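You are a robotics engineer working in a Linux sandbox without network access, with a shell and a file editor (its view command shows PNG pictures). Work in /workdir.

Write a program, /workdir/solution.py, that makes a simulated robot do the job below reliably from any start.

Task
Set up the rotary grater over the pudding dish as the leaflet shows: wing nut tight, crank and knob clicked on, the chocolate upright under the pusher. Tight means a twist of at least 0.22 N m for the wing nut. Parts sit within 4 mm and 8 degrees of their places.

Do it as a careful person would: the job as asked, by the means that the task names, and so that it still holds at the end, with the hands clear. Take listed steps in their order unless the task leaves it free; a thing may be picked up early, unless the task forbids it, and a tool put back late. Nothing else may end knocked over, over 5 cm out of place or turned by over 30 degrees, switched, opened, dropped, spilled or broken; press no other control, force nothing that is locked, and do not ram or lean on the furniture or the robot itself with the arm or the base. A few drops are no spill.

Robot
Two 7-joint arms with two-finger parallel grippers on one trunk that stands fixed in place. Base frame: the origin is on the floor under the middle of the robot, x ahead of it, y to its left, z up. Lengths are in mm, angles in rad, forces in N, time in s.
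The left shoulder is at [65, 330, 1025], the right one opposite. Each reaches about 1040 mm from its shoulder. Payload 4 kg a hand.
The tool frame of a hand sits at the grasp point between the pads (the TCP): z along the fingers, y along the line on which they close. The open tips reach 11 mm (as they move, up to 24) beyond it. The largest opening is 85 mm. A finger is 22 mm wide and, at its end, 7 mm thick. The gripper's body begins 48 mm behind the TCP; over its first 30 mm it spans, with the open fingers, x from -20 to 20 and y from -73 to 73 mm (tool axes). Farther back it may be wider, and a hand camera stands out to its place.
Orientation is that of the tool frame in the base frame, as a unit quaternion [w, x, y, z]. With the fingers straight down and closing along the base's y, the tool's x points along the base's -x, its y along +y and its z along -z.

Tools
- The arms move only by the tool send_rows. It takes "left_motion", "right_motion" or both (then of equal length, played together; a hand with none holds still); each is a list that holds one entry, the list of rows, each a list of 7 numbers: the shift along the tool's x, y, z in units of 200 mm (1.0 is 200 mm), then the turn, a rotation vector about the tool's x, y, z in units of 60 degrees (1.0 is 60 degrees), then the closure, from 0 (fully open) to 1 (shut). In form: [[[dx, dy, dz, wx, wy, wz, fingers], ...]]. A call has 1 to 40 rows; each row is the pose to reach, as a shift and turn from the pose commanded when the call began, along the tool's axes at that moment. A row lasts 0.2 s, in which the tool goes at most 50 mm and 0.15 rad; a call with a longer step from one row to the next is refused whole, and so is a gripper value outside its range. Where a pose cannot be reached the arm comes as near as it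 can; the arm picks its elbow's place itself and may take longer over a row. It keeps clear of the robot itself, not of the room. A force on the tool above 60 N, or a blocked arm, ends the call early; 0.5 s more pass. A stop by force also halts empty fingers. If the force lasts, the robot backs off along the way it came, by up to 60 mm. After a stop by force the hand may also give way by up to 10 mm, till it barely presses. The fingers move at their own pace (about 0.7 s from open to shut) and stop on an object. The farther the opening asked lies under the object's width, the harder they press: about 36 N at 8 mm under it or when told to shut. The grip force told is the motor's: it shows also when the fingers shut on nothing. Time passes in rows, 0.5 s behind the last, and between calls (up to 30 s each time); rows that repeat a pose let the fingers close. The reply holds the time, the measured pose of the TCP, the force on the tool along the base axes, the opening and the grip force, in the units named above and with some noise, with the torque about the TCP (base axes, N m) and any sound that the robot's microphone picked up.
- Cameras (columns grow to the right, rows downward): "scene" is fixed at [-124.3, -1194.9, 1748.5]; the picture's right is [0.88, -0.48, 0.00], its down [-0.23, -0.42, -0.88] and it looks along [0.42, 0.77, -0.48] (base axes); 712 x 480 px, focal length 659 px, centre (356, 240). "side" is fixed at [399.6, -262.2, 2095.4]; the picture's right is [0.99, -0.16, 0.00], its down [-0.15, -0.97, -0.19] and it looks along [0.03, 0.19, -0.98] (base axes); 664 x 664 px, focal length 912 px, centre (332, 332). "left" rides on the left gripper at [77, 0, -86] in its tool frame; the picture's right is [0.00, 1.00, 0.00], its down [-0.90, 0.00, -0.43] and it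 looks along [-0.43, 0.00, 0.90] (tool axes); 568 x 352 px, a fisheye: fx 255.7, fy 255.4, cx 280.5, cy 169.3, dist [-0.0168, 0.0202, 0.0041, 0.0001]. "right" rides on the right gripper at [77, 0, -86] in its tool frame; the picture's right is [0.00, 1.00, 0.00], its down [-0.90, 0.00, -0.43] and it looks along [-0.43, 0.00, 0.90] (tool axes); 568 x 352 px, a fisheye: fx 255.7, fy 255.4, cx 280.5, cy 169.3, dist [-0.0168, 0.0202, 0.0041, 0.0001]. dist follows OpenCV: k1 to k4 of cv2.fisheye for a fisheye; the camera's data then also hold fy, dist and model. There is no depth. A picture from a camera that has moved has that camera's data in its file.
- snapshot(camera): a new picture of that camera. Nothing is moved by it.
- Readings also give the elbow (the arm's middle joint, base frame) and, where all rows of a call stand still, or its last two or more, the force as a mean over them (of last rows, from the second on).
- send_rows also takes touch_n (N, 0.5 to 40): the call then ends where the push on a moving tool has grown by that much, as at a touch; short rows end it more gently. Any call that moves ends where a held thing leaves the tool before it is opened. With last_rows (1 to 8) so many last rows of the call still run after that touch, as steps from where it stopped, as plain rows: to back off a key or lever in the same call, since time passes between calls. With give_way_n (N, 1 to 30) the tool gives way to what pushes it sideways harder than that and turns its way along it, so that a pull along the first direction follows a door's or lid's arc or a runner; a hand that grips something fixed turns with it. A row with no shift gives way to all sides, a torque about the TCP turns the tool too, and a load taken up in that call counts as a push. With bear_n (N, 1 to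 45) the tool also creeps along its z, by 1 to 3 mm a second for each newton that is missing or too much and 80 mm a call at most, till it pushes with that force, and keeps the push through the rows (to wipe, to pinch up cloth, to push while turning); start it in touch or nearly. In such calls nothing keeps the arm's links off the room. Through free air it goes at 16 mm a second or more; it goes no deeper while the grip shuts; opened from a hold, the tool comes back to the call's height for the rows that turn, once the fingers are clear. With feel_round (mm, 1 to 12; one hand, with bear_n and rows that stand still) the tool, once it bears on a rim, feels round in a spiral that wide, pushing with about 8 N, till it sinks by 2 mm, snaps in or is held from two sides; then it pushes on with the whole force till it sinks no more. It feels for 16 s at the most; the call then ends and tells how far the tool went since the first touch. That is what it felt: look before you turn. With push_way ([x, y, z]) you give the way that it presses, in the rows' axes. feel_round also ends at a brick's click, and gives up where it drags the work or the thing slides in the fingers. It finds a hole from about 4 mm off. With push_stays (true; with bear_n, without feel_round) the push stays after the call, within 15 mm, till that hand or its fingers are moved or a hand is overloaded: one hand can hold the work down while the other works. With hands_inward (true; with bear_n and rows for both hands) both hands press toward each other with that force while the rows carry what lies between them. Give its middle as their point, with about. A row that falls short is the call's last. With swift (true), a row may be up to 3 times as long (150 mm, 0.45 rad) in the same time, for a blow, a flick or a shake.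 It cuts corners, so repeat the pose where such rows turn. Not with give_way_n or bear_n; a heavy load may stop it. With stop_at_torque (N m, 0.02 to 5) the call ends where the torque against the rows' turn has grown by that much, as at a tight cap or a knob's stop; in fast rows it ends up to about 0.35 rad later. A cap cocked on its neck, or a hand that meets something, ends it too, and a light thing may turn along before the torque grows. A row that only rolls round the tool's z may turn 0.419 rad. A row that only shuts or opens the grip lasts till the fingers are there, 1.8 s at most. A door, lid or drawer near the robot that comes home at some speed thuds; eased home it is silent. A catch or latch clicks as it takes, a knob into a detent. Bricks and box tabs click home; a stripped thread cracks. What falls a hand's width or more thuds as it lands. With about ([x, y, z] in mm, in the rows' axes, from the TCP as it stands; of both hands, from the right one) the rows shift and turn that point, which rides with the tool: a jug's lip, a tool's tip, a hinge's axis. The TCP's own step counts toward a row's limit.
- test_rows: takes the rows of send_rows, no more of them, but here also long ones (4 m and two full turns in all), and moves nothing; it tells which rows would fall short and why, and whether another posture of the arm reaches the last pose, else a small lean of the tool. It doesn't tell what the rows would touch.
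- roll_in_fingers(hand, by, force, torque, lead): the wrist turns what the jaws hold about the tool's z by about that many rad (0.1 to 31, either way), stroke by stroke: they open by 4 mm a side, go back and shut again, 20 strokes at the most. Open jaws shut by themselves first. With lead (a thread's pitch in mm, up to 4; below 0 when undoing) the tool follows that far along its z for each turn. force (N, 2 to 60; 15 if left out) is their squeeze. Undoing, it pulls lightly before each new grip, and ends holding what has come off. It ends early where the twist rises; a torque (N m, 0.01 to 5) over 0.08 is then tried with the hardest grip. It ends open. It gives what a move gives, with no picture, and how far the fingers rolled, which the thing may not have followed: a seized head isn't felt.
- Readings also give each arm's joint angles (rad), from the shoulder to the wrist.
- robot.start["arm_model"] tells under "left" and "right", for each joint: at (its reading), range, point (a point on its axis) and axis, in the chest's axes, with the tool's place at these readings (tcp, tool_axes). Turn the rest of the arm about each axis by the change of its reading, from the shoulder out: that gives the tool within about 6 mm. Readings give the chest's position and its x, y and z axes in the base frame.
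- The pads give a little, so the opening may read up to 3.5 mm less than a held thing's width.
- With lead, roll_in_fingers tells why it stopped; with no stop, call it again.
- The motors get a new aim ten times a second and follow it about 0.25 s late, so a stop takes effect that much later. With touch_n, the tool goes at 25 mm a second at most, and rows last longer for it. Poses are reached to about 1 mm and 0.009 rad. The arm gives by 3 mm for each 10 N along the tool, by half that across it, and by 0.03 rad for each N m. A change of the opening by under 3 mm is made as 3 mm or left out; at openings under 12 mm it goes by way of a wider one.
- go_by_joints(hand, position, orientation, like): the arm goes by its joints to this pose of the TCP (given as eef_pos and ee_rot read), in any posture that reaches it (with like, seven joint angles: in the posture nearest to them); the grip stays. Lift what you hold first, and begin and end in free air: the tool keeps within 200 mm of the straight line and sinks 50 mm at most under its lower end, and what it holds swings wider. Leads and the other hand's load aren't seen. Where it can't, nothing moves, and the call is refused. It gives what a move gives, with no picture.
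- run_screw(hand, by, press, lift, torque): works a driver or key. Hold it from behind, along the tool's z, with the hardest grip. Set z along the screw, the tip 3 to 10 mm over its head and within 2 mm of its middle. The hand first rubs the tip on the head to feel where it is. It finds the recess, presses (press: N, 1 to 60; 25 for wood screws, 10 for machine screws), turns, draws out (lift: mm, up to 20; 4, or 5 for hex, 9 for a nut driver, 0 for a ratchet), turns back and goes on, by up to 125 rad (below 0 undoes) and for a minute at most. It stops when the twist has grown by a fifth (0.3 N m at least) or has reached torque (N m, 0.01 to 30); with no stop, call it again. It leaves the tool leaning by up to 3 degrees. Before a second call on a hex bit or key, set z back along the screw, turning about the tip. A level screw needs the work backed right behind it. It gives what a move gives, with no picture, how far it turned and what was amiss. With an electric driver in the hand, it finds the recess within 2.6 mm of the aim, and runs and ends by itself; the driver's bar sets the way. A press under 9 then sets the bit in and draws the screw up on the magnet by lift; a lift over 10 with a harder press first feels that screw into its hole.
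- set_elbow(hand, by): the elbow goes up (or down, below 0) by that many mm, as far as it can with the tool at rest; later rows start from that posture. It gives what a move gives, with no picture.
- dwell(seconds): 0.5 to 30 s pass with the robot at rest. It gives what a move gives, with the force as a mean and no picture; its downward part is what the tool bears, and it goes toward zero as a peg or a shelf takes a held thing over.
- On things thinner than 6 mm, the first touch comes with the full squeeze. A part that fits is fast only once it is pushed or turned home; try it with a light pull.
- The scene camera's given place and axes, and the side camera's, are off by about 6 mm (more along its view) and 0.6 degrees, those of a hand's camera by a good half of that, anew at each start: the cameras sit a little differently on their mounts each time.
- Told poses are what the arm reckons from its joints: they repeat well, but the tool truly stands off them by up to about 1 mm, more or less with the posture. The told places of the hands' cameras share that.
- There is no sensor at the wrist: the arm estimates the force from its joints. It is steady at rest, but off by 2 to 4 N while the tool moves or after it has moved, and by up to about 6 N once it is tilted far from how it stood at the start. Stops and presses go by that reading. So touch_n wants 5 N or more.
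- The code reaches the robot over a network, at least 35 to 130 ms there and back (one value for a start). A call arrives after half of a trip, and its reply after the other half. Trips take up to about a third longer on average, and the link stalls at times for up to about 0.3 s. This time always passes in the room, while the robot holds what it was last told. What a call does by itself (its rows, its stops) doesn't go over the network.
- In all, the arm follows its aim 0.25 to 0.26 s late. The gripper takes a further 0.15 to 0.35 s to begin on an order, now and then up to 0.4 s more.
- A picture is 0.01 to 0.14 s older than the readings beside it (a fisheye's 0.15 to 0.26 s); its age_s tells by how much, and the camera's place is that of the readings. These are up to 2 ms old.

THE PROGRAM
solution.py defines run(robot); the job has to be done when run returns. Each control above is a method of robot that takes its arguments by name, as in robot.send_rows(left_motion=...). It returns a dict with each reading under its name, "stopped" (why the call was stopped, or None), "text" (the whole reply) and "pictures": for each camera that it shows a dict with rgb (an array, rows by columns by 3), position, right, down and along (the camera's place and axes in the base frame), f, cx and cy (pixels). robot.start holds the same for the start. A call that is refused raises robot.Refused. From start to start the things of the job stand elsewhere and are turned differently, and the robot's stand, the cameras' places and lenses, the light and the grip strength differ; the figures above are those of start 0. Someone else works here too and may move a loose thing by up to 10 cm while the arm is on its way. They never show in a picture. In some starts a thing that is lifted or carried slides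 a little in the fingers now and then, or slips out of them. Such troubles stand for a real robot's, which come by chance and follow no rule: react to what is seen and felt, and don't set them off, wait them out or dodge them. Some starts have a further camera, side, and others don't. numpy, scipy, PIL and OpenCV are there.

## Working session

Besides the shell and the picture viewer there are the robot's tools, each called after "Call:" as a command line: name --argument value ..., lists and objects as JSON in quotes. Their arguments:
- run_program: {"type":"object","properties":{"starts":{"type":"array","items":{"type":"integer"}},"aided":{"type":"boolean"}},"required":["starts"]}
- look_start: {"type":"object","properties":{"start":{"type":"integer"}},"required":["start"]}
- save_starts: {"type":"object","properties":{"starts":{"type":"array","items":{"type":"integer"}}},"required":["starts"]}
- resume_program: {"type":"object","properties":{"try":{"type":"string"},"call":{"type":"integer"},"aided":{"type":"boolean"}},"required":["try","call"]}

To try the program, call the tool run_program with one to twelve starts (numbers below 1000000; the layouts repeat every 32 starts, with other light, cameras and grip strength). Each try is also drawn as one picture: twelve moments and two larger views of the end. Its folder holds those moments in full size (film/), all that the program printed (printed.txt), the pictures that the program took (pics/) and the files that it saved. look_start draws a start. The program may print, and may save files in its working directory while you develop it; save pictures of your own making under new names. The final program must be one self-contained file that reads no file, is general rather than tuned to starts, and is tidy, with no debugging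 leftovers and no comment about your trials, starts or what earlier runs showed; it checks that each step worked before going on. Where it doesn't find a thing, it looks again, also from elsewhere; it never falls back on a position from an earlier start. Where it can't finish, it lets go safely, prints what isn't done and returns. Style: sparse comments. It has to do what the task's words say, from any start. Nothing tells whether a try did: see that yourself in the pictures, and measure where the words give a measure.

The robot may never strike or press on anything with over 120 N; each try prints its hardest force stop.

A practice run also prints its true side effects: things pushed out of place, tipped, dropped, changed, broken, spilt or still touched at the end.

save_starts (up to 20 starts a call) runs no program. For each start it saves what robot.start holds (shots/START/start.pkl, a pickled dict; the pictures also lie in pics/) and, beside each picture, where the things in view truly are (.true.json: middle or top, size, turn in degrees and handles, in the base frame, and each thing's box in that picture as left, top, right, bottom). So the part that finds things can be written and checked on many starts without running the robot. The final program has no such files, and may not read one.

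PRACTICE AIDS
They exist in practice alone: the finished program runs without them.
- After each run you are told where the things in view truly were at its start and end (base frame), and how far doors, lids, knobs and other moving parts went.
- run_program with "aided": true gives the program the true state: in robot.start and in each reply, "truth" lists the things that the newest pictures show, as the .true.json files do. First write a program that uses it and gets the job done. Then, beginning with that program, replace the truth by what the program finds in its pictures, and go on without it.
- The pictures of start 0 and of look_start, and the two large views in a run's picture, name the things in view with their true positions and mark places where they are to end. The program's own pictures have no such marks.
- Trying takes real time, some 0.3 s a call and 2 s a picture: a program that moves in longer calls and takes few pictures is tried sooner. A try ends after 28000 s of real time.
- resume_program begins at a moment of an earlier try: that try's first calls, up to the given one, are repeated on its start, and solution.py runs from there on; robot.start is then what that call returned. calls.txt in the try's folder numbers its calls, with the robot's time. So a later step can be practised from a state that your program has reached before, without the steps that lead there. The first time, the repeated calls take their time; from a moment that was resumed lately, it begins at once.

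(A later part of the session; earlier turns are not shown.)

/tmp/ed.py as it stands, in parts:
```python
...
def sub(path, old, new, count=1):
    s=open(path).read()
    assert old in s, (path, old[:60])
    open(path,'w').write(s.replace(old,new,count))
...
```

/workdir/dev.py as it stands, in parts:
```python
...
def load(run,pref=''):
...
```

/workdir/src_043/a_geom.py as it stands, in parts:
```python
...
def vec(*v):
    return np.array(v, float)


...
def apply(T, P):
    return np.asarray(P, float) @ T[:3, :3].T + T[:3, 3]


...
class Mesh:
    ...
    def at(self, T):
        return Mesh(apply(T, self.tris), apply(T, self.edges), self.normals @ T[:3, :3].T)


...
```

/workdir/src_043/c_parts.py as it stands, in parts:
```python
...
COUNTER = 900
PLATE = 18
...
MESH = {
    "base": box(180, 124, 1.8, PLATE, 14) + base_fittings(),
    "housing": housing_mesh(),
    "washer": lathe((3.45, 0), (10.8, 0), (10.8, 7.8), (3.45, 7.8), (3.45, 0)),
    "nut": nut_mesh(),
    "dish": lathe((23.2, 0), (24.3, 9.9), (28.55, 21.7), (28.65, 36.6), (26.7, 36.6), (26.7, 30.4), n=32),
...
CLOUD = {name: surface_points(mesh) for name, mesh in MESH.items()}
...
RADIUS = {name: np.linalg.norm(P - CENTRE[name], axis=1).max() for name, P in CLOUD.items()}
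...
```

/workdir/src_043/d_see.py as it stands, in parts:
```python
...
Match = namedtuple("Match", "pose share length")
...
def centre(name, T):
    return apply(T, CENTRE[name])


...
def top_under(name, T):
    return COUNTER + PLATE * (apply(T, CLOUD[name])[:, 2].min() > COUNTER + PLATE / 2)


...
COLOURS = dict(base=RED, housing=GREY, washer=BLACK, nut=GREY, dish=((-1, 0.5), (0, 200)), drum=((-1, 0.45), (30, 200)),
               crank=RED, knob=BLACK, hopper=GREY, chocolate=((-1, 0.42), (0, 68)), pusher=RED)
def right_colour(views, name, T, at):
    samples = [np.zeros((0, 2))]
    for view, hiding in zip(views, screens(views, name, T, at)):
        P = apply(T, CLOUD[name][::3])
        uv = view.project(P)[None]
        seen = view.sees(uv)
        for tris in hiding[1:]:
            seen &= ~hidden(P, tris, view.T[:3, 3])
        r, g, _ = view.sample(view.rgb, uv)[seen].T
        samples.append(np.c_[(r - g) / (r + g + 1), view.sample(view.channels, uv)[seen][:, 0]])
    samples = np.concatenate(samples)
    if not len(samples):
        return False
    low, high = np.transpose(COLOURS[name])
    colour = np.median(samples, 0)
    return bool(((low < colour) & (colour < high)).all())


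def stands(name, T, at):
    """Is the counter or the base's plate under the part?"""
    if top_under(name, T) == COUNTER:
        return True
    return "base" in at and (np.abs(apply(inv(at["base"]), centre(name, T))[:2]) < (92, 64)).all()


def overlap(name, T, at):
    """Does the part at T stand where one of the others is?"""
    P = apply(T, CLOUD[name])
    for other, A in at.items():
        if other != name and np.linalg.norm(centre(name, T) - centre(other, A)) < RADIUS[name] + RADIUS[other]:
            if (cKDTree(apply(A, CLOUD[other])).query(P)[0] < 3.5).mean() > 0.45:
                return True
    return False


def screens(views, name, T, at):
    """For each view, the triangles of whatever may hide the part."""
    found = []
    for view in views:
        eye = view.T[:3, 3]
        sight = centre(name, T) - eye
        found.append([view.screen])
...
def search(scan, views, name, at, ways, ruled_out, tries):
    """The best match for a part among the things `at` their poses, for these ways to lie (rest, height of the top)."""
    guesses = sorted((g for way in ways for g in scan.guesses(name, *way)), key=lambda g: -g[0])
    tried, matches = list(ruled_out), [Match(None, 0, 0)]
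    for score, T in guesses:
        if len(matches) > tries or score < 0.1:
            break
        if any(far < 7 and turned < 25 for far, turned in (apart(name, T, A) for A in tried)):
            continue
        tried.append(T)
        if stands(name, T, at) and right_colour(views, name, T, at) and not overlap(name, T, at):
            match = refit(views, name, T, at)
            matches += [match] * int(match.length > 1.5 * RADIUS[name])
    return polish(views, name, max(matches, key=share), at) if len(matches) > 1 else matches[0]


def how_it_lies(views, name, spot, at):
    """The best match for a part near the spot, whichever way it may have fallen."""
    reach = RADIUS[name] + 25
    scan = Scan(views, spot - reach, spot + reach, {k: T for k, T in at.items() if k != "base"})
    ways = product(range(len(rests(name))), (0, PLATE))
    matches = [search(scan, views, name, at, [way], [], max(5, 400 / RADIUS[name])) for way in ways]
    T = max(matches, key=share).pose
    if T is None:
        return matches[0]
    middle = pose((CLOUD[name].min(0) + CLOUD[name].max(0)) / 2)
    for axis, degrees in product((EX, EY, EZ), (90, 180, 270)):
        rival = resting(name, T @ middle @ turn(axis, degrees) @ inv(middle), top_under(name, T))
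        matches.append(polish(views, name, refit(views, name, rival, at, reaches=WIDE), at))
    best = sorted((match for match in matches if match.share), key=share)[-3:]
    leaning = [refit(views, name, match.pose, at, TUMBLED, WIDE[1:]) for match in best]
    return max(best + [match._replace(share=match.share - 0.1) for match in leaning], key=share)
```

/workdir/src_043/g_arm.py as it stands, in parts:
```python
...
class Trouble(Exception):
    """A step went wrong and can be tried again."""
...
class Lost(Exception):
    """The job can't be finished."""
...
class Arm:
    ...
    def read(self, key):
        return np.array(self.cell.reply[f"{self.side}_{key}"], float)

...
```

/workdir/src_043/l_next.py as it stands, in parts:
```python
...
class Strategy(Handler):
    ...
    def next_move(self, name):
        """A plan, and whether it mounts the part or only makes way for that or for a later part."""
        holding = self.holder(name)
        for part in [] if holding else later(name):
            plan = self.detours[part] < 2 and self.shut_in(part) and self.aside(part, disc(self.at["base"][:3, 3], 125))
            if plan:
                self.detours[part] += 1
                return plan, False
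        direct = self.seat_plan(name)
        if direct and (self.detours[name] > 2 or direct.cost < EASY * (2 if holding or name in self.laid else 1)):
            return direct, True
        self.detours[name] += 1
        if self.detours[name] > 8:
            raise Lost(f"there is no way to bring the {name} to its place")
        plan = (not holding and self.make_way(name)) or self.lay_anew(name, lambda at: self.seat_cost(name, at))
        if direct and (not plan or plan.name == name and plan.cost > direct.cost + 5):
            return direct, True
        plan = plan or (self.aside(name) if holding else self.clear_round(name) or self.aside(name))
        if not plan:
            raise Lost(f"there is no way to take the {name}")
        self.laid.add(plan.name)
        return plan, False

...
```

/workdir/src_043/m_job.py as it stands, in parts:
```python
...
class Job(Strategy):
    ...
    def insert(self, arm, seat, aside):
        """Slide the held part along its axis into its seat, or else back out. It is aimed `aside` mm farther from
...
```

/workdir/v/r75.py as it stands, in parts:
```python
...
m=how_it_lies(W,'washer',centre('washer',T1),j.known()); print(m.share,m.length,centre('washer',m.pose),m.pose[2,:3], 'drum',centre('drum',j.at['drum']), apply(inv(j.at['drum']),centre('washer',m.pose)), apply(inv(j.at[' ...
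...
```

```bash
cd /workdir && cat exp_fall.py; cat ed.py; ls runs | awk -F_ '{print $1}' | uniq -c | tail -12; grep -h "examined" runs/04[0-2]_*/trace.txt | cut -c1-230
```

```text
# dev only: let some parts fall over once, to try the recovery
CAP = 6000
_take0, _fallen, _rng = Job.take, set(), []
_P = dict(housing=0.2, washer=0.15, nut=0.7, dish=0.1, drum=0.25, crank=0.7, knob=0.1, hopper=0.35, chocolate=0.3, pusher=0.4)
def _take(self, plan):
    _take0(self, plan)
    arm, name = plan.arm, plan.name
    if not _rng: _rng.append(np.random.default_rng(int(self.robot.start['pictures']['scene']['rgb'].sum())))
    if name in _fallen: return
    _fallen.add(name)
    if _rng[0].random() > _P[name]: return
    c = pose(centre(name, self.at[name])); space = self.space(arm)
    for _ in range(30):
        a = _rng[0].random() * 2 * np.pi
        T = shift(z=22) @ c @ turn(vec(np.cos(a), np.sin(a), 0), 28 if name in ('housing', 'drum') else 55) @ inv(c) @ arm.T
        if all(space.hand_room(between(moved(arm.T, 22 * EZ), T, s)) > 6 for s in (0.5, 1)) and space.link_room(T, arm.q) > 15 and lean(T) < 65:
            arm.slide(22 * EZ); arm.move(T); break
    w = arm.opening; log('DROP', name); _EV.append('DROP:' + name); _TROUBLES[0] = 0
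    arm.holds = None; arm.open_to(min(85, w + 15)); arm.open_to(max(w - 8, 0)); arm.closure = 1.0; arm.holds = name
    raise Trouble(f'the {name} was let fall')
Job.take = _take
import re
def sub(path, old, new, count=1):
    s=open(path).read()
    assert old in s, (path, old[:60])
    open(path,'w').write(s.replace(old,new,count))
def method(path, name, new):
    s=open(path).read()
    m=re.search(r'^( *)def '+name+r'\(.*?(?=\n\n+(?:\1| {0,4})(?:def |class |@|#|[A-Z_]+ ?[,=])|\Z)', s, re.S|re.M)
    i=m.start(); ind=m.group(1)
    lines=s[i:].split('\n'); k=1
    while k<len(lines) and (not lines[k].strip() or lines[k].startswith(ind+' ')): k+=1
    while not lines[k-1].strip(): k-=1
    open(path,'w').write(s[:i]+new.strip('\n')+'\n'+'\n'.join(lines[k:]))
     12 032
      1 033
      1 034
     12 035
     12 036
     12 037
     12 038
     12 039
      8 040
      6 041
      8 042
     12 043
[66 113s]     examined nut  [471.1  58.6 907.3] [0.0, -0.0, 1.0] err [0.1 0.6 0.3] tilt 0 yaw 73.0 [(0, 0, 0.75), (1, 0, 0.42), (2, 0, 0.46), (3, 0, 0.45), (4, 0, 0.43), (5, 0, 0.38), (6, 0, 0.45), 0.75]
[87 136s]     examined chocolate  [ 675.  -217.2  915.1] [-0.0, -0.0, 1.0] err [1.  1.8 0.1] tilt 0 yaw -178.0 [(0, 0, 0.77), (1, 0, 0.53), 0.77]
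[108 170s]     examined knob  [422.1 -58.5 911.5] [-0.99, 0.13, 0.06] err [122.2  73.5 900.5] tilt 86 yaw -131.0 [(0, 0, 0.27), (1, 0, 0.62), 0.59]
[130 198s]     examined pusher  [ 727.4 -199.9  927.4] [0.0, 0.0, 1.0] err [-0.6  1.1  0.1] tilt 0 yaw 89.0 [(0, 0, 0.73), (1, 0, 0.3), (2, 0, 0.31), (3, 0, 0.35), 0.73]
[146 286s]     examined dish  [689.1 131.6 919.6] [-0.0, 0.0, 1.0] err [-0.9  0.6  0.3] tilt 0 yaw -127.0 [(0, 0, 0.62), (1, 0, 0.46), (2, 0, 0.5), 0.62]
[166 412s]     examined drum  [674.2 -54.  929.2] [-1.0, 0.0, 0.0] err [-0.8  1.2  1.2] tilt 90 yaw -161.0 [(0, 0, 0.85), (0, 18, 0.27), (1, 0, 0.57), (1, 18, 0.24), (2, 0, 0.32), (3, 0, 0.31), (3, 18, 0.24), 0.85]
[208 514s]      examined housing  [651.   56.7 930.9] [-0.97, 0.08, 0.23] err [0.1 2.3 0.1] tilt 76 yaw 34.0 [(0, 0, 0.29), (0, 18, 0.37), (1, 0, 0.28), (1, 18, 0.32), (2, 0, 0.33), (2, 18, 0.25), (3, 0, 0.64), (4, 0, 0.3), (4, 18
[254 570s]      examined nut missing [476.5  79.4 907.3] [-0.0, 0.0, 1.0] err [-77.5  -3.6   0.3] tilt 0 yaw 88.0 [0.0]
[276 599s]      examined nut missing [463.8 -36.5 908.7] [-0.0, -0.76, -0.65] err [ -88.7 -119.4   -1.6] tilt 0 yaw 88.0 [(0, 0, 0.26), (1, 0, 0.28), (1, 18, 0.2), (2, 0, 0.18), (3, 0, 0.37), (4, 0, 0.28), (5, 0, 0.26), (5, 18, 0.
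[318 650s]      examined nut missing [ 395.3 -352.   907.3] [0.0, -0.0, 1.0] err [-158.7 -435.     0.3] tilt 0 yaw 88.0 [(0, 0, 0.33), (1, 0, 0.28), (2, 0, 0.36), (3, 0, 0.33), (4, 0, 0.37), (5, 0, 0.18), (6, 0, 0.31), 0.34]
[361 707s]      examined nut missing [ 393.6 -325.8  907.3] [0.0, 0.0, 1.0] err [-160.4 -408.8    0.3] tilt 0 yaw 88.0 [(0, 0, 0.33), (1, 0, 0.28), (2, 0, 0.31), (3, 0, 0.31), (4, 0, 0.31), (5, 0, 0.29), (6, 0, 0.24), 0.33]
[405 774s]      examined nut  [552.6  82.8 907.2] [0.0, -0.0, 1.0] err [-1.4 -0.2  0.3] tilt 0 yaw 88.0 [(0, 0, 0.61), (1, 0, 0.25), (2, 0, 0.36), (3, 0, 0.4), (4, 0, 0.53), (5, 0, 0.38), (6, 0, 0.39), 0.61]
[461 831s]      examined chocolate  [473.2  78.9 915. ] [-0.0, 0.0, 1.0] err [ 0.2  0.9 -0. ] tilt 0 yaw 178.0 [(0, 0, 0.9), (1, 0, 0.56), 0.9]
[516 903s]      examined crank  [ 562.2 -240.7  909.3] [0.0, 0.0, 1.0] err [0.3 1.4 0.1] tilt 0 yaw -86.0 [(0, 0, 0.79), (1, 0, 0.43), (2, 0, 0.33), (3, 0, 0.39), (4, 0, 0.31), (5, 0, 0.38), (6, 0, 0.31), 0.79]
[576 971s]      examined washer  [ 447.2 -221.6  903.9] [-0.0, 0.0, 1.0] err [ 0.2  1.4 -0.1] tilt 0 yaw -135.0 [(0, 0, 0.88), (1, 0, 0.29), 0.88]
[626 1023s]      examined pusher  [ 446.2 -311.   927.3] [0.0, -0.0, 1.0] err [1.2 1.  0.1] tilt 0 yaw 92.0 [(0, 0, 0.79), (1, 0, 0.3), (2, 0, 0.33), (3, 0, 0.26), 0.79]
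[671 1068s]      examined nut  [551.3 108.7 907.3] [0.0, -0.0, 1.0] err [-0.7  1.7  0.4] tilt 0 yaw 89.0 [(0, 0, 0.73), (1, 0, 0.45), (2, 0, 0.45), (3, 0, 0.46), (4, 0, 0.44), (5, 0, 0.45), (6, 0, 0.49), 0.73]
[58 106s]     examined nut  [ 441.8 -180.9  907.3] [0.0, 0.0, 1.0] err [-0.2 -0.9  0.4] tilt 0 yaw 3.0 [(0, 0, 0.58), (1, 0, 0.39), (2, 0, 0.42), (3, 0, 0.38), (4, 0, 0.52), (5, 0, 0.51), (6, 0, 0.41), 0.58]
[78 130s]     examined chocolate  [394.2  69.9 914.9] [0.0, -0.0, 1.0] err [-0.8 -1.1 -0.1] tilt 0 yaw 10.0 [(0, 0, 0.89), (1, 0, 0.49), 0.89]
[102 159s]     examined knob  [379.8 -20.7 911.5] [-0.99, 0.13, 0.06] err [-1.3 -0.7 -0.5] tilt 86 yaw 106.0 [(0, 0, 0.28), (1, 0, 0.83), (2, 0, 0.26), 0.8]
[123 187s]     examined pusher  [ 556.  -114.4  927.3] [0.0, -0.0, 1.0] err [ 0.  -0.4  0. ] tilt 0 yaw -18.0 [(0, 0, 0.83), (0, 18, 0.18), (1, 0, 0.26), (1, 18, 0.24), (2, 0, 0.36), (2, 18, 0.15), (3, 0, 0.32), (3, 18, 0.19), 0.8
[144 210s]     examined hopper  [643.8 -69.  920.4] [0.0, -0.0, 1.0] err [-0.2 -0.   0.1] tilt 0 yaw 88.0 [(0, 0, 0.93), (1, 0, 0.52), (2, 0, 0.58), (3, 0, 0.52), 0.93]
[160 301s]     examined dish  [632.7 208.2 919.7] [0.0, 0.0, 1.0] err [-0.3 -0.8  0.5] tilt 0 yaw -82.0 [(0, 0, 0.87), (1, 0, 0.48), (2, 0, 0.4), 0.87]
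[213 388s]      examined nut  [ 412.  -152.7  907.3] [0.0, 0.0, 1.0] err [-0.  -0.7  0.4] tilt 0 yaw -91.0 [(0, 0, 0.78), (1, 0, 0.35), (2, 0, 0.45), (3, 0, 0.44), (4, 0, 0.47), (5, 0, 0.39), (6, 0, 0.43), 0.78]
[251 433s]      examined chocolate  [425.8  79.6 915. ] [0.0, -0.0, 1.0] err [-0.2 -0.4  0. ] tilt 0 yaw 67.0 [(0, 0, 0.74), (1, 0, 0.42), 0.74]
[308 526s]      examined crank  [ 496.8 -190.2  909.4] [0.0, 0.0, 1.0] err [-0.1 -0.2  0.2] tilt 0 yaw -85.0 [(0, 0, 0.83), (1, 0, 0.37), (2, 0, 0.31), (3, 0, 0.43), (4, 0, 0.22), (5, 0, 0.39), (6, 0, 0.31), 0.83]
[354 583s]      examined nut  [ 414.5 -160.   907.5] [0.0, -0.0, 1.0] err [-0.5 -0.   0.5] tilt 0 yaw -51.0 [(0, 0, 0.78), (1, 0, 0.38), (2, 0, 0.35), (3, 0, 0.42), (4, 0, 0.37), (5, 0, 0.37), (6, 0, 0.37), 0.78]
[410 645s]      examined washer  [410.  -93.9 903.9] [0.0, -0.0, 1.0] err [-1.   0.1 -0.1] tilt 0 yaw -48.0 [(0, 0, 0.92), (1, 0, 0.39), 0.92]
[463 701s]      examined pusher  [ 576.1 -150.1  927.2] [-0.0, 0.0, 1.0] err [ 0.1 -0.1 -0.1] tilt 0 yaw -88.0 [(0, 0, 0.8), (1, 0, 0.32), (2, 0, 0.32), (3, 0, 0.29), 0.8]
[511 754s]      examined nut  [ 397.3 -168.2  907.4] [0.0, -0.0, 1.0] err [ 0.3 -1.2  0.4] tilt 0 yaw -92.0 [(0, 0, 0.73), (1, 0, 0.31), (2, 0, 0.41), (3, 0, 0.43), (4, 0, 0.5), (5, 0, 0.38), (6, 0, 0.46), 0.73]
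[66 127s]     examined nut  [430.7 -31.6 907.4] [-0.0, -0.0, 1.0] err [-0.3  0.4  0.4] tilt 0 yaw -163.0 [(0, 0, 0.73), (1, 0, 0.3), (2, 0, 0.33), (3, 0, 0.35), (4, 0, 0.38), (4, 18, 0.22), (5, 0, 0.23), (5, 18, 0.14), (6, 0, 0.34
[88 149s]     examined chocolate  [692.3   7.8 915. ] [0.0, -0.0, 1.0] err [ 0.3 -0.2 -0. ] tilt 0 yaw -20.0 [(0, 0, 0.83), (1, 0, 0.44), 0.83]
[109 179s]     examined knob  [627.8 -28.9 911.3] [-0.99, 0.13, 0.06] err [ 0.8 -0.9 -0.7] tilt 86 yaw -75.0 [(0, 0, 0.36), (1, 0, 0.81), (1, 18, 0.13), (2, 0, 0.29), 0.78]
[128 204s]     examined hopper  [ 467.  -145.1  920.6] [0.0, -0.0, 1.0] err [ 0.  -0.1  0.3] tilt 0 yaw 152.0 [(0, 0, 0.96), (1, 0, 0.54), (2, 0, 0.68), (3, 0, 0.44), 0.96]
[176 276s]      examined nut missing [523.5 -67.8 908.7] [-0.0, -0.76, -0.65] err [ 75.4 168.8  -1.6] tilt 0 yaw 90.0 [(1, 0, 0.3), (2, 0, 0.12), (3, 0, 0.12), (4, 0, 0.22), (5, 0, 0.19), (5, 18, 0.12), (6, 0, 0.29), 0.27]
[194 314s]      examined nut missing [491.  -67.5 908.7] [0.0, -0.76, -0.65] err [ 43.  169.1  -1.6] tilt 0 yaw 90.0 [(0, 0, 0.16), (1, 0, 0.39), (1, 18, 0.19), (2, 0, 0.25), (2, 18, 0.23), (3, 0, 0.11), (3, 18, 0.23), (4, 0, 0.23
[223 367s]      examined nut  [ 447.6 -235.3  907.4] [0.0, -0.0, 1.0] err [-0.4 -0.3  0.5] tilt 0 yaw 90.0 [(0, 0, 0.73), (1, 0, 0.3), (2, 0, 0.46), (3, 0, 0.42), (4, 0, 0.43), (5, 0, 0.43), (6, 0, 0.4), 0.73]
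[274 435s]      examined nut  [ 448.4 -236.9  907.3] [0.0, -0.0, 1.0] err [0.4 0.1 0.4] tilt 0 yaw 85.0 [(0, 0, 0.76), (1, 0, 0.36), (2, 0, 0.43), (3, 0, 0.38), (4, 0, 0.46), (5, 0, 0.35), (6, 0, 0.45), 0.76]
[320 489s]      examined chocolate  [703.3 -10.6 915. ] [0.0, 0.0, 1.0] err [ 0.3  0.4 -0. ] tilt 0 yaw 3.0 [(0, 0, 0.88), (1, 0, 0.44), 0.88]
[374 556s]      examined crank  [ 570.5 -171.7  909.3] [-0.0, 0.0, 1.0] err [0.1 0.3 0.1] tilt 0 yaw -94.0 [(0, 0, 0.82), (1, 0, 0.38), (2, 0, 0.33), (3, 0, 0.38), (4, 0, 0.23), (5, 0, 0.36), (6, 0, 0.27), 0.82]
[421 609s]      examined nut  [ 447.8 -235.9  907.4] [0.0, -0.0, 1.0] err [-0.2  0.1  0.4] tilt 0 yaw 93.0 [(0, 0, 0.77), (1, 0, 0.36), (2, 0, 0.37), (3, 0, 0.36), (4, 0, 0.45), (5, 0, 0.34), (6, 0, 0.43), 0.77]
[472 664s]      examined washer  [ 628.  -100.3  903.9] [0.0, 0.0, 1.0] err [ 0.   0.7 -0.1] tilt 0 yaw 125.0 [(0, 0, 0.87), (1, 0, 0.31), 0.87]
[523 715s]      examined pusher  [ 657.6 -190.2  927.2] [-0.0, -0.0, 1.0] err [-0.4 -0.2 -0. ] tilt 0 yaw 90.0 [(0, 0, 0.79), (1, 0, 0.24), (2, 0, 0.27), (3, 0, 0.36), 0.79]
[571 766s]      examined nut  [ 447.8 -235.8  907.5] [0.0, -0.0, 1.0] err [-0.2  0.2  0.5] tilt 0 yaw 93.0 [(0, 0, 0.76), (1, 0, 0.42), (2, 0, 0.4), (3, 0, 0.39), (4, 0, 0.44), (5, 0, 0.4), (6, 0, 0.32), 0.76]
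[57 116s]     examined nut  [411.  208.6 907.3] [-0.0, 0.0, 1.0] err [-2.  -0.4  0.3] tilt 0 yaw -174.0 [(0, 0, 0.69), (1, 0, 0.42), (2, 0, 0.43), (3, 0, 0.38), (4, 0, 0.39), (5, 0, 0.44), (6, 0, 0.39), 0.69]
[75 139s]     examined washer  [ 568.2 -135.4  903.8] [-0.0, 0.0, 1.0] err [-1.8  1.6 -0.2] tilt 0 yaw -120.0 [(0, 0, 0.85), (1, 0, 0.37), 0.85]
[97 162s]     examined chocolate  [ 482.3 -152.   914.9] [0.0, 0.0, 1.0] err [-1.7 -0.  -0.1] tilt 0 yaw -36.0 [(0, 0, 0.75), (1, 0, 0.48), 0.75]
[116 190s]     examined knob  [586.4 -66.4 911.1] [-0.99, 0.13, 0.06] err [-2.6  0.5 -0.9] tilt 86 yaw -137.0 [(0, 0, 0.3), (1, 0, 0.85), (2, 0, 0.28), 0.82]
[167 264s]      examined nut  [394.7 159.7 907.3] [-0.0, 0.0, 1.0] err [-0.3 -0.3  0.3] tilt 0 yaw 91.0 [(0, 0, 0.58), (1, 0, 0.24), (2, 0, 0.33), (3, 0, 0.34), (4, 0, 0.33), (5, 0, 0.28), (6, 0, 0.28), 0.58]
[216 335s]      examined nut  [391.8 159.1 907.3] [-0.0, -0.0, 1.0] err [-2.2  0.1  0.3] tilt 0 yaw 87.0 [(0, 0, 0.65), (1, 0, 0.29), (2, 0, 0.41), (3, 0, 0.36), (4, 0, 0.44), (5, 0, 0.35), (6, 0, 0.38), 0.65]
[266 396s]      examined chocolate  [ 498.3 -170.5  915. ] [-0.0, 0.0, 1.0] err [-0.7  0.5  0. ] tilt 0 yaw 0.0 [(0, 0, 0.8), (1, 0, 0.39), 0.8]
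[321 481s]      examined crank  [ 394.6 -228.6  909.6] [0.0, -0.0, 1.0] err [-0.3  1.5  0.5] tilt 0 yaw -179.0 [(0, 0, 0.7), (1, 0, 0.33), (2, 0, 0.31), (3, 0, 0.39), (5, 0, 0.34), (6, 0, 0.37), 0.7]
[367 539s]      examined nut  [393.7 161.6 907.3] [-0.0, -0.0, 1.0] err [-1.3 -0.4  0.3] tilt 0 yaw 94.0 [(0, 0, 0.56), (1, 0, 0.27), (2, 0, 0.38), (3, 0, 0.4), (4, 0, 0.44), (5, 0, 0.34), (6, 0, 0.33), 0.56]
[412 600s]      examined washer  [ 561.3 -124.3  903.9] [0.0, 0.0, 1.0] err [-0.7  0.7 -0.1] tilt 0 yaw -115.0 [(0, 0, 0.86), (1, 0, 0.3), 0.86]
[464 659s]      examined pusher  [ 395.  -157.3  925. ] [0.01, -0.02, 1.0] err [ 1.  -0.3 -2.3] tilt 0 yaw 90.0 [(0, 0, 0.64), (1, 0, 0.23), (2, 0, 0.36), (3, 0, 0.3), 0.69]
[501 709s]      examined nut  [407.3 156.6 907.9] [-0.38, -0.93, -0.0] err [-1.7 -0.1 -0.1] tilt 90 yaw 72.0 [(0, 0, 0.34), (1, 0, 0.33), (2, 0, 0.45), (3, 0, 0.65), (4, 0, 0.41), (5, 0, 0.42), (6, 0, 0.39), 0.62]
[64 108s]     examined nut  [ 533.7 -147.4  907.3] [0.0, -0.0, 1.0] err [-0.3 -0.4  0.4] tilt 0 yaw -62.0 [(0, 0, 0.68), (1, 0, 0.34), (2, 0, 0.38), (3, 0, 0.4), (4, 0, 0.42), (5, 0, 0.44), (6, 0, 0.5), 0.68]
[85 136s]     examined washer  [478.2 -79.9 903.9] [0.0, -0.0, 1.0] err [ 0.2 -0.9 -0.1] tilt 0 yaw 97.0 [(0, 0, 0.91), (1, 0, 0.34), 0.91]
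[104 156s]     examined chocolate  [492.8 153.3 911.2] [-0.0, -1.0, 0.0] err [-0.2  0.3  0.2] tilt 90 yaw -120.0 [(0, 0, 0.34), (1, 0, 0.54), 0.51]
[123 185s]     examined knob  [ 653.9 -145.2  911.2] [-0.99, 0.13, 0.06] err [ 0.9 -1.2 -0.8] tilt 86 yaw -75.0 [(0, 0, 0.3), (1, 0, 0.83), (2, 0, 0.3), 0.8]
[142 238s]     examined crank  [ 700.8 -214.7  909.3] [0.0, 0.0, 1.0] err [ 0.9 -0.7  0.1] tilt 0 yaw -42.0 [(0, 0, 0.82), (1, 0, 0.31), (2, 0, 0.31), (3, 0, 0.38), (4, 0, 0.21), (5, 0, 0.36), (6, 0, 0.35), 0.82]
[163 273s]     examined pusher  [ 606.9 -208.6  927.3] [0.0, -0.0, 1.0] err [-0.1 -0.6  0. ] tilt 0 yaw 109.0 [(0, 0, 0.71), (1, 0, 0.28), (2, 0, 0.31), (3, 0, 0.26), 0.71]
[181 335s]     examined dish  [714.1 198.7 919.6] [0.0, 0.0, 1.0] err [ 0.1 -0.3  0.3] tilt 0 yaw -100.0 [(0, 0, 0.85), (1, 0, 0.55), (2, 0, 0.57), 0.85]
[202 424s]     examined drum  [728.6  65.9 929.1] [-1.0, -0.0, 0.0] err [43.4  3.4 -4.9] tilt 126 yaw 33.0 [(0, 0, 0.54), (0, 18, 0.17), (1, 0, 0.49), (1, 18, 0.2), (2, 0, 0.3), (3, 0, 0.27), 0.54]
[64 124s]     examined nut  [656.7  24.6 907.3] [0.0, -0.0, 1.0] err [-1.3 -0.4  0.3] tilt 0 yaw -156.0 [(0, 0, 0.72), (1, 0, 0.4), (2, 0, 0.34), (3, 0, 0.37), (4, 0, 0.45), (5, 0, 0.46), (6, 0, 0.37), 0.72]
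[86 153s]     examined washer  [417.3  14.  903.9] [0.0, -0.0, 1.0] err [-0.7  0.  -0.1] tilt 0 yaw -152.0 [(0, 0, 0.83), (1, 0, 0.28), 0.83]
[105 176s]     examined chocolate  [649.  -28.4 915. ] [-0.0, 0.0, 1.0] err [-0.  -0.4 -0. ] tilt 0 yaw 9.0 [(0, 0, 0.81), (1, 0, 0.39), (1, 18, 0.09), 0.81]
[121 201s]     examined knob  [ 552.7 -173.4  911.5] [-0.99, 0.13, 0.06] err [ 0.7 -0.4 -0.5] tilt 86 yaw 86.0 [(0, 0, 0.32), (1, 0, 0.84), (2, 0, 0.27), 0.81]
[142 386s]     examined drum  [683.6 149.6 929.3] [-1.0, 0.0, 0.0] err [-1.1  0.3  0.3] tilt 90 yaw -87.0 [(0, 0, 0.78), (1, 0, 0.55), (2, 0, 0.38), (3, 0, 0.36), 0.78]
[192 467s]      examined nut  [431.1 -90.5 907.5] [-0.0, -0.0, 1.0] err [ 0.1 -0.5  0.5] tilt 0 yaw -29.0 [(0, 0, 0.56), (1, 0, 0.24), (2, 0, 0.4), (3, 0, 0.38), (4, 0, 0.4), (5, 0, 0.25), (6, 0, 0.34), 0.56]
[231 534s]      examined crank  [491.  -85.  909.6] [0.0, -0.0, 1.0] err [-0.6 -0.4  0.5] tilt 0 yaw -150.0 [(0, 0, 0.83), (0, 18, 0.26), (1, 0, 0.27), (1, 18, 0.18), (2, 0, 0.31), (2, 18, 0.14), (3, 0, 0.33), (3, 18, 0.15), (4, 0
[280 592s]      examined chocolate  [ 445.4 -179.9  914.9] [-0.0, 0.0, 1.0] err [ 0.4  0.1 -0.1] tilt 0 yaw 6.0 [(0, 0, 0.76), (1, 0, 0.55), 0.76]
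[332 664s]      examined crank  [504.3 -97.  909.2] [0.0, 0.0, 1.0] err [-0.3  0.1  0.1] tilt 0 yaw -80.0 [(0, 0, 0.81), (0, 18, 0.2), (1, 0, 0.3), (1, 18, 0.2), (2, 0, 0.28), (2, 18, 0.16), (3, 0, 0.44), (3, 18, 0.14), (4, 0, 0.2
[409 777s]      examined nut  [ 452.8 -125.8  908. ] [-0.38, -0.93, -0.0] err [-1.2 -5.7 -0. ] tilt 90 yaw 180.0 [(0, 0, 0.42), (1, 0, 0.35), (2, 0, 0.4), (3, 0, 0.48), (4, 0, 0.33), (5, 0, 0.41), (6, 0, 0.4), 0.45]
[453 839s]      examined washer  [447.2 -56.8 903.9] [0.0, 0.0, 1.0] err [ 0.2  0.2 -0.1] tilt 0 yaw -155.0 [(0, 0, 0.89), (1, 0, 0.32), 0.89]
[504 897s]      examined pusher  [687.9   1.4 927.4] [0.0, 0.0, 1.0] err [-0.1 -0.6  0.2] tilt 0 yaw 93.0 [(0, 0, 0.81), (1, 0, 0.28), (2, 0, 0.24), (3, 0, 0.33), 0.81]
[546 946s]      examined nut  [452.5 -95.2 907.4] [0.0, -0.0, 1.0] err [-0.5 -0.2  0.4] tilt 0 yaw 144.0 [(0, 0, 0.84), (1, 0, 0.34), (2, 0, 0.38), (3, 0, 0.34), (4, 0, 0.48), (5, 0, 0.41), (6, 0, 0.38), 0.84]
[145 264s]       examined nut  [ 405.1 -154.9  907.3] [-0.0, -0.0, 1.0] err [0.1 0.1 0.4] tilt 0 yaw 81.0 [(0, 0, 0.76), (1, 0, 0.25), (2, 0, 0.37), (3, 0, 0.33), (4, 0, 0.48), (5, 0, 0.4), (6, 0, 0.38), 0.76]
[528 919s]       examined hopper  [ 451.  -188.7  920.6] [0.0, 0.0, 1.0] err [-0.   0.3  0.2] tilt 0 yaw -95.0 [(0, 0, 0.83), (1, 0, 0.45), (2, 0, 0.56), (3, 0, 0.56), 0.83]
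[650 1050s]       examined pusher  [ 640.8 -129.4  927.2] [-0.0, 0.0, 1.0] err [-0.2  0.6 -0.1] tilt 0 yaw 107.0 [(0, 0, 0.84), (1, 0, 0.3), (2, 0, 0.29), (3, 0, 0.3), 0.85]
[90 188s]       examined nut  [625.   49.4 907.3] [0.0, -0.0, 1.0] err [ 1.  -0.6  0.4] tilt 0 yaw -155.0 [(0, 0, 0.79), (1, 0, 0.47), (2, 0, 0.49), (3, 0, 0.49), (4, 0, 0.5), (5, 0, 0.53), (6, 0, 0.5), 0.79]
[514 877s]       examined hopper  [622.2 -57.1 920.6] [0.0, 0.0, 1.0] err [1.2 0.9 0.2] tilt 0 yaw 128.0 [(0, 0, 0.9), (1, 0, 0.36), (2, 0, 0.67), (3, 0, 0.47), 0.9]
[151 268s]       examined nut  [ 450.2 -222.9  907.2] [-0.0, -0.0, 1.0] err [0.2 0.1 0.2] tilt 0 yaw -170.0 [(0, 0, 0.68), (1, 0, 0.45), (2, 0, 0.42), (3, 0, 0.41), (4, 0, 0.5), (5, 0, 0.51), (6, 0, 0.47), 0.73]
[498 878s]       examined knob  [ 517.9 -121.8  911.4] [0.99, -0.13, 0.06] err [ 0.9  1.2 -0.6] tilt 86 yaw 169.0 [(0, 0, 0.27), (1, 0, 0.9), (2, 0, 0.28), 0.91]
[588 1003s]       examined hopper  [ 390.3 -153.9  920.2] [0.0, -0.0, 1.0] err [ 0.3  0.1 -0.2] tilt 0 yaw -105.0 [(0, 0, 0.87), (1, 0, 0.35), (2, 0, 0.62), (3, 0, 0.48), 0.87]
[704 1127s]       examined pusher  [ 584.8 -184.3  927.3] [-0.0, 0.0, 1.0] err [-0.2  0.7  0. ] tilt 0 yaw -115.0 [(0, 0, 0.79), (1, 0, 0.23), (2, 0, 0.33), (3, 0, 0.34), 0.79]
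[145 259s]       examined nut  [ 671.8 -210.1  907.3] [0.0, 0.0, 1.0] err [-0.2 -0.1  0.3] tilt 0 yaw 60.0 [(0, 0, 0.55), (1, 0, 0.47), (2, 0, 0.42), (3, 0, 0.5), (4, 0, 0.52), (5, 0, 0.45), (6, 0, 0.49), 0.76]
[400 732s]       examined crank  [ 619.1 -107.9  909.2] [-0.0, 0.0, 1.0] err [-0.1  0.1  0.1] tilt 0 yaw 21.0 [(0, 0, 0.85), (0, 18, 0.25), (1, 0, 0.29), (1, 18, 0.22), (2, 0, 0.38), (2, 18, 0.22), (3, 0, 0.4), (3, 18, 0.2), (4, 0
[596 996s]       examined chocolate  [380.6 -61.  915. ] [0.0, -0.0, 1.0] err [-0.4 -0.  -0. ] tilt 0 yaw 3.0 [(0, 0, 0.89), (1, 0, 0.47), 0.9]
[132 315s]       examined washer missing [398.1  32.3 910.7] [-0.99, 0.13, -0.0] err [ 443.1 -512.7  906.7] tilt 180 yaw -38.0 [0.0]
[148 426s]       examined washer  [387.6 300.  910.7] [-0.99, -0.13, -0.0] err [ 432.6 -245.   906.7] tilt 180 yaw -38.0 [(0, 0, 0.31), (1, 0, 0.61), 0.63]
[531 897s]       examined chocolate  [529.7  42.4 914.9] [0.0, 0.0, -1.0] err [ 0.7  0.4 -0.1] tilt 0 yaw 141.0 [(0, 0, 0.79), (0, 18, 0.32), (1, 0, 0.54), (1, 18, 0.25), 0.83]
[367 684s]       examined crank  [ 654.  -112.3  909.4] [0.0, -0.0, 1.0] err [0.3 1.  0.2] tilt 0 yaw 157.0 [(0, 0, 0.85), (1, 0, 0.27), (2, 0, 0.28), (3, 0, 0.36), (4, 0, 0.21), (5, 0, 0.28), (6, 0, 0.36), 0.85]
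[567 958s]       examined chocolate  [665.1   7.1 911.2] [0.0, 1.0, -0.0] err [-0.9  0.1  0.2] tilt 90 yaw -69.0 [(0, 0, 0.46), (1, 0, 0.82), 0.86]
```

```bash
cd /workdir && grep -l "slipped out" runs/0[2-4]*/printed.txt | while read f; do d=$(dirname $f); echo "$d: $(grep -h 'slipped out' $f | sed 's/trying again: the //; s/ has slipped.*//' | tr '\n' ' ') => $(grep -hE 'set up|not done|CAP' $f | cut -c1-50) | $(grep -h -A60 'slipped out' $d/trace.txt 2>/dev/null | grep -m2 -E ' found | examined ' | sed 's/.*\(found\|examined\)//; s/\[(.*//' | cut -c1-110 | tr '\n' ';')"; done; cat stress.py
```

```text
runs/031_start11: housing  =>  |  housing [499.  -12.2 992. ] [-0. -0.  1.] err [-0.   0.1  1. ] tilt 0 yaw -89.0;
runs/032_start11: crank  => the grater is set up |  crank [ 605.3 -198.   909.2] [0. 0. 1.] err [0.4 0.6 0. ] tilt 0 yaw -170.0;
runs/035_start15: hopper  => the grater is set up |  hopper [ 555.5 -155.9  920.6] [0. 0. 1.] err [-0.5  1.1  0.2] tilt 0 yaw -141.0;
runs/035_start16: washer washer crank  => the grater is set up |  washer [434.  210.7 903.9] [0. 0. 1.] err [-0.  -0.3 -0.1] tilt 0 yaw 136.0; washer [428.5 214.4 903.9] [-0.  0.  1.] err [ 0.5 -0.6 -0.1] tilt 0 yaw 161.0;
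runs/035_start7: crank  => the grater is set up |  crank [ 546.3 -100.3  909.2] [0. 0. 1.] err [-0.5 -0.6 -0. ] tilt 0 yaw -126.0;
runs/035_start8: dish  => the grater is set up |  dish [614.2 145.7 919.6] [-0. -0.  1.] err [ 0.2 -0.3 -0.7] tilt 0 yaw -145.0;
runs/036_start35: crank  => the grater is set up |  crank [ 617.1 -121.5  909.2] [0. 0. 1.] err [ 0.4 -0.4 -0. ] tilt 0 yaw -101.0;
runs/036_start60: crank hopper  => the grater is set up |  crank [518.4 -68.4 909.1] [0. 0. 1.] err [ 1.4  0.5 -0. ] tilt 0 yaw -132.0; hopper [580.7 -89.5 920.6] [-0.  0.  1.] err [0.7 0.5 0.2] tilt 0 yaw 73.0;
runs/037_start36: crank  => the grater is set up |  crank [ 697.6 -204.4  909.2] [0. 0. 1.] err [ 0.3 -1.8  0. ] tilt 0 yaw -52.0;
runs/037_start39: knob  => the grater is set up |  knob [ 526.7 -163.2  911.4] [1.  0.1 0.1] err [-0.3 -0.2 -0.6] tilt 86 yaw 89.0;
runs/038_start44: crank pusher  => the grater is set up |  crank [540.7 -50.5 909.2] [0. 0. 1.] err [-5.6 -2.3  4. ] tilt 89 yaw -72.0; crank [541.  -49.8 910.5] [-0.1 -1.  -0. ] err [ 0.5  0.4 -0.7] tilt 89 yaw -72.0;
runs/038_start46: housing  => the grater is set up | 
runs/038_start48: crank  => the grater is set up |  crank [651.8 -66.8 909.2] [ 0. -0.  1.] err [-0.1  1.  -0. ] tilt 0 yaw 168.0;
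runs/039_start66: crank  => not done: the crank isn't mounted; the knob isn't  | 
runs/039_start67: pusher  => the grater is set up | 
runs/040_start9: chocolate  => the grater is set up |  chocolate [653.1 -78.  915. ] [ 0. -0.  1.] err [0.1 0.  0. ] tilt 0 yaw -86.0;
runs/041_start21: summary DROP:nut find_missing DROP:nut find_missing DROP:chocolate find_missing DROP:crank find_missing DROP:nut find_missing T:the washer  => not done: the housing isn't mounted; the washer is |  washer [ 560.8 -123.9  903.9] [-0. -0.  1.] err [-1.2  1.1 -0.1] tilt 0 yaw -115.0; washer  [ 561.3 -124.3  903.9] [0.0, 0.0, 1.0] err [-0.7  0.7 -0.1] tilt 0 yaw -115.0 ;
runs/041_start7: summary DROP:nut find_missing T:the crank can't be seen where expected find_missing DROP:chocolate find_missing DROP:crank find_missing T:the nut  => not done: the housing isn't mounted; the washer is |  nut [ 454.7 -114.7  907.3] [ 0. -0.  1.] err [0.7 3.3 1.4] tilt 90 yaw 180.0; nut  [ 452.8 -125.8  908. ] [-0.38, -0.93, -0.0] err [-1.2 -5.7 -0. ] tilt 90 yaw 180.0 ;
runs/043_start69: chocolate  => the grater is set up | 
runs/043_start74: crank  => the grater is set up | 
runs/043_start75: washer  => not done: the washer isn't mounted; the nut isn't  | 
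runs/043_start77: hopper  => the grater is set up | 
# stress.py NAME RESTS(comma|all) N [SEED0] : the part has fallen at random; can the job go on?
src=open('/workdir/dry.py').read()
src=src[:src.index("if __name__")]
src=src.replace("def dry(k,verbose=False):","def dry(k,setup,name):")
src=src.replace("s.oriented=True; s.missing=set()","s.oriented=True; s.missing=set(); out.append(setup(s))")
src=src.replace("super().seat(p)","super().seat(p); stop(s)")
src=src.replace("    class J(Job):","    def stop(s):\n        if name not in s.loose: raise Lost('ok')\n    class J(Job):")
src=src.replace("out.append(f'LOST {e}')","out.append('OK' if str(e)=='ok' else f'LOST {e}')")
exec(src)
GOOD=[k for k in range(32) if k not in (23,26,31)]
def mount_before(s,name):
    for n in earlier(name):
        s.at[n]=seat_of(n,s.at,s.loose); s.loose.discard(n)
        if n=='chocolate': s.at[n]=moved(s.at[n],-27.3*EZ)
        if n=='nut': s.at[n]=moved(s.at[n],-6*EZ); s.tight=True
def case(name,r,seed):
    rng=np.random.default_rng([seed,r,len(name)]); k=int(rng.choice(GOOD))
    def setup(s):
        mount_before(s,name); c=centre(name,s.at[name]); B=s.at['base'][:3,3]
        others=cKDTree(cloud({n:T for n,T in s.at.items() if n!=name}))
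        for _ in range(1000):
            p=c+(B-c)*rng.random()**4+rng.normal(size=3)*25; p[2]=COUNTER
            T=pose(p)@turn(EZ,rng.random()*360)@rests(name)[r]
            P=apply(T,CLOUD[name])
            if others.query(P)[0].min()>2.5 and s.over_counter(P,0).all() and not (np.abs(apply(inv(s.at['base']),P)[:,:2])<(90,62)).all(1).any(): break
        s.at[name]=T
        return f'{name} r{r} s{seed} at {(p[:2]-s.corner).round()} gap {others.query(P)[0].min():.0f}'
    dry(k,setup,name)
if __name__=='__main__':
    for name in sys.argv[1].split(','):
        R=range(len(rests(name))) if sys.argv[2]=='all' else map(int,sys.argv[2].split(','))
        s0=int(sys.argv[4]) if len(sys.argv)>4 else 0
        for r in R:
            for seed in range(s0,s0+int(sys.argv[3])): case(name,r,seed)
```

```bash
cd /workdir && cat > /tmp/e.py <<'EOF'
import sys; sys.path.insert(0,'/workdir')
from ed import *
f='/workdir/src/d_see.py'
sub(f,"""    low, high = np.transpose(COLOURS[name])
    colour = np.median(samples, 0)
    return bool(((low < colour) & (colour < high)).all())
""","""    low, high = np.transpose(COLOURS[name])
    sheen = vec(0.15, 0) * (top_under(name, T) > COUNTER)  # the red plate tints what lies on it
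    colour = np.median(samples, 0)
    return bool(((low < colour) & (colour < high + sheen)).all())
""")
sub(f,"""    P = apply(T, CLOUD[name])
    for other, A in at.items():
        if other != name and np.linalg.norm(centre(name, T) - centre(other, A)) < RADIUS[name] + RADIUS[other]:
            if (cKDTree(apply(A, CLOUD[other])).query(P)[0] < 3.5).mean() > 0.45:
                return True
    return False
""","""    P = apply(T, CLOUD[name])
    for other, A in at.items():
        if other != name and np.linalg.norm(centre(name, T) - centre(other, A)) < RADIUS[name] + RADIUS[other]:
            Q = CLOUD[other]
            if other == "base" and top_under(name, T) > COUNTER:
                Q = Q[Q[:, 2] > PLATE + 1]
            if (cKDTree(apply(A, Q)).query(P)[0] < 3.5).mean() > 0.45:
                return True
    return False


def plausible(views, name, T, at):
    return stands(name, T, at) and right_colour(views, name, T, at) and not overlap(name, T, at)
""")
sub(f,"if stands(name, T, at) and right_colour(views, name, T, at) and not overlap(name, T, at):\n            match","if plausible(views, name, T, at):\n            match")
sub(f,"""    best = sorted((match for match in matches if match.share), key=share)[-3:]
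""","""    best = sorted((m for m in matches if m.length > len(views) * RADIUS[name] and plausible(views, name, m.pose, at)), key=share)[-3:]
""")
sub(f,"""    return max(best + [match._replace(share=match.share - 0.1) for match in leaning], key=share)""",
"""    return max(best + [match._replace(share=match.share - 0.1) for match in leaning], key=share, default=Match(None, 0, 0))""")
EOF
./py /tmp/e.py && ./py v/r75.py 2>&1 | tail -8; grep -n "def stands" -A6 src/d_see.py
```

```text
    m=how_it_lies(W,'washer',centre('washer',T1),j.known()); print(m.share,m.length,centre('washer',m.pose),m.pose[2,:3], 'drum',centre('drum',j.at['drum']), apply(inv(j.at['drum']),centre('washer',m.pose)), apply(inv(j.at['drum']),centre('washer',T1)))
                                                                                    ~~~~~~^^^^^^^^^^^^^^^^^
  File "/workdir/src/d_see.py", line 162, in centre
    return apply(T, CENTRE[name])
  File "/workdir/src/a_geom.py", line 54, in apply
    return np.asarray(P, float) @ T[:3, :3].T + T[:3, 3]
                                  ~^^^^^^^^
TypeError: 'NoneType' object is not subscriptable
208:def stands(name, T, at):
209-    """Is the counter or the base's plate under the part?"""
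210-    if top_under(name, T) == COUNTER:
211-        return True
212-    return "base" in at and (np.abs(apply(inv(at["base"]), centre(name, T))[:2]) < (92, 64)).all()
213-
214-
```

```bash
cd /workdir && cat > /tmp/e.py <<'EOF'
import sys; sys.path.insert(0,'/workdir')
from ed import *
f='/workdir/src/l_next.py'
sub(f,"""        if not plan:
            raise Lost(f"there is no way to take the {name}")
""","""        if not plan and holding:
            raise Lost(f"there is no place to put the {name}")
        if not plan:
            self.missing.add(name)
            raise Trouble(f"there is no way to take the {name} as it seems to lie")
""")
EOF
./py /tmp/e.py; ./py v/r75.py 2>&1 | sed -n 4,5p
cat > v/reex.py <<'EOF'
# replay the examine groups of a run with the present how_it_lies
exec(open('/workdir/dev.py').read())
import itertools,time
NAMES={'grater base':'base','grater housing':'housing','thick washer':'washer','pudding dish':'dish','grater drum':'drum','grater hopper':'hopper','chocolate chunk':'chocolate','grater pusher':'pusher','wing nut':'nut','grater crank':'crank','crank knob':'knob','drum rest':'rest'}
for run in sys.argv[1:]:
    S=load(run); groups=[]
    for s,v in S:
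        if not s['tag'].startswith('examine'): continue
        name=s['tag'].split('_')[1].split('@')[0]
        if name not in s['state']['missing']: continue
        key=(name,tuple(np.round(s['state']['at'][name][:3,3],1)))
        if groups and groups[-1][0]==key and len(groups[-1][1])<3: groups[-1][1].append((s,v))
        else: groups.append((key,[(s,v)]))
    for (name,_),G in groups:
        st=G[-1][0]['state']; at={k:T for k,T in st['at'].items() if k not in st['missing']}
        m=how_it_lies([v for _,v in G],name,centre(name,st['at'][name]),at)
        t=[x for s,_ in G for x in s['truth'] or [] if NAMES.get(x['name'])==name]
        P=MESH[name].tris.reshape(-1,3)
        print(run,G[-1][0]['tag'],len(G),f'{m.share:.2f} len/R {m.length/RADIUS[name]:.1f}',None if m.pose is None or not t else (apply(m.pose,(P.min(0)+P.max(0))/2)-t[-1]['centre']).round(1),flush=True)
EOF
(timeout 560 ./py v/reex.py 42:5 42:12 42:17 42:22 > /tmp/a.txt 2>&1 &) ; timeout 560 ./py v/reex.py 42:29 42:11 42:16 42:24 > /tmp/b.txt 2>&1; sleep 20; cat /tmp/a.txt /tmp/b.txt
```

```text
False {'washer': np.float64(0.5105162523900575)} [627.66  77.04 903.9 ] [ 0. -0.  1.]
True {'washer': np.float64(0.9341216216216215)} [442.48  77.67 921.9 ] [0. 0. 1.]
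42:5 examine_crank@367 3 0.85 len/R 7.9 [0.3 1.  0.2]
42:5 examine_chocolate@567 3 0.86 len/R 8.5 [-0.9  0.1  0.2]
42:12 examine_nut@90 3 0.79 len/R 8.9 [ 1.  -0.6  0.4]
42:12 examine_hopper@514 3 0.90 len/R 12.2 [1.2 0.9 0.2]
42:17 examine_nut@145 3 0.76 len/R 8.7 [-0.2 -0.1  0.3]
42:17 examine_crank@400 3 0.85 len/R 7.8 [-0.1  0.1  0.1]
42:17 examine_chocolate@596 3 0.90 len/R 7.4 [-0.4 -0.  -0. ]
42:29 examine_chocolate@531 3 0.83 len/R 8.0 [ 0.7  0.4 -0.1]
42:11 examine_nut@145 3 0.76 len/R 9.2 [0.1 0.1 0.4]
42:11 examine_hopper@528 3 0.83 len/R 11.6 [-0.   0.3  0.2]
42:11 examine_pusher@650 3 0.85 len/R 8.6 [-0.2  0.6 -0.1]
42:16 examine_nut@151 3 0.73 len/R 8.9 [0.2 0.1 0.2]
42:16 examine_knob@498 3 0.91 len/R 8.3 [ 0.9  1.2 -0.6]
42:16 examine_hopper@588 3 0.87 len/R 11.3 [ 0.3  0.1 -0.2]
42:16 examine_pusher@704 3 0.79 len/R 9.4 [-0.2  0.7  0. ]
42:24 examine_washer@132 3 0.00 len/R 0.0 None
42:24 examine_washer@148 3 0.63 len/R 9.0 [ 432.6 -245.   906.7]
```

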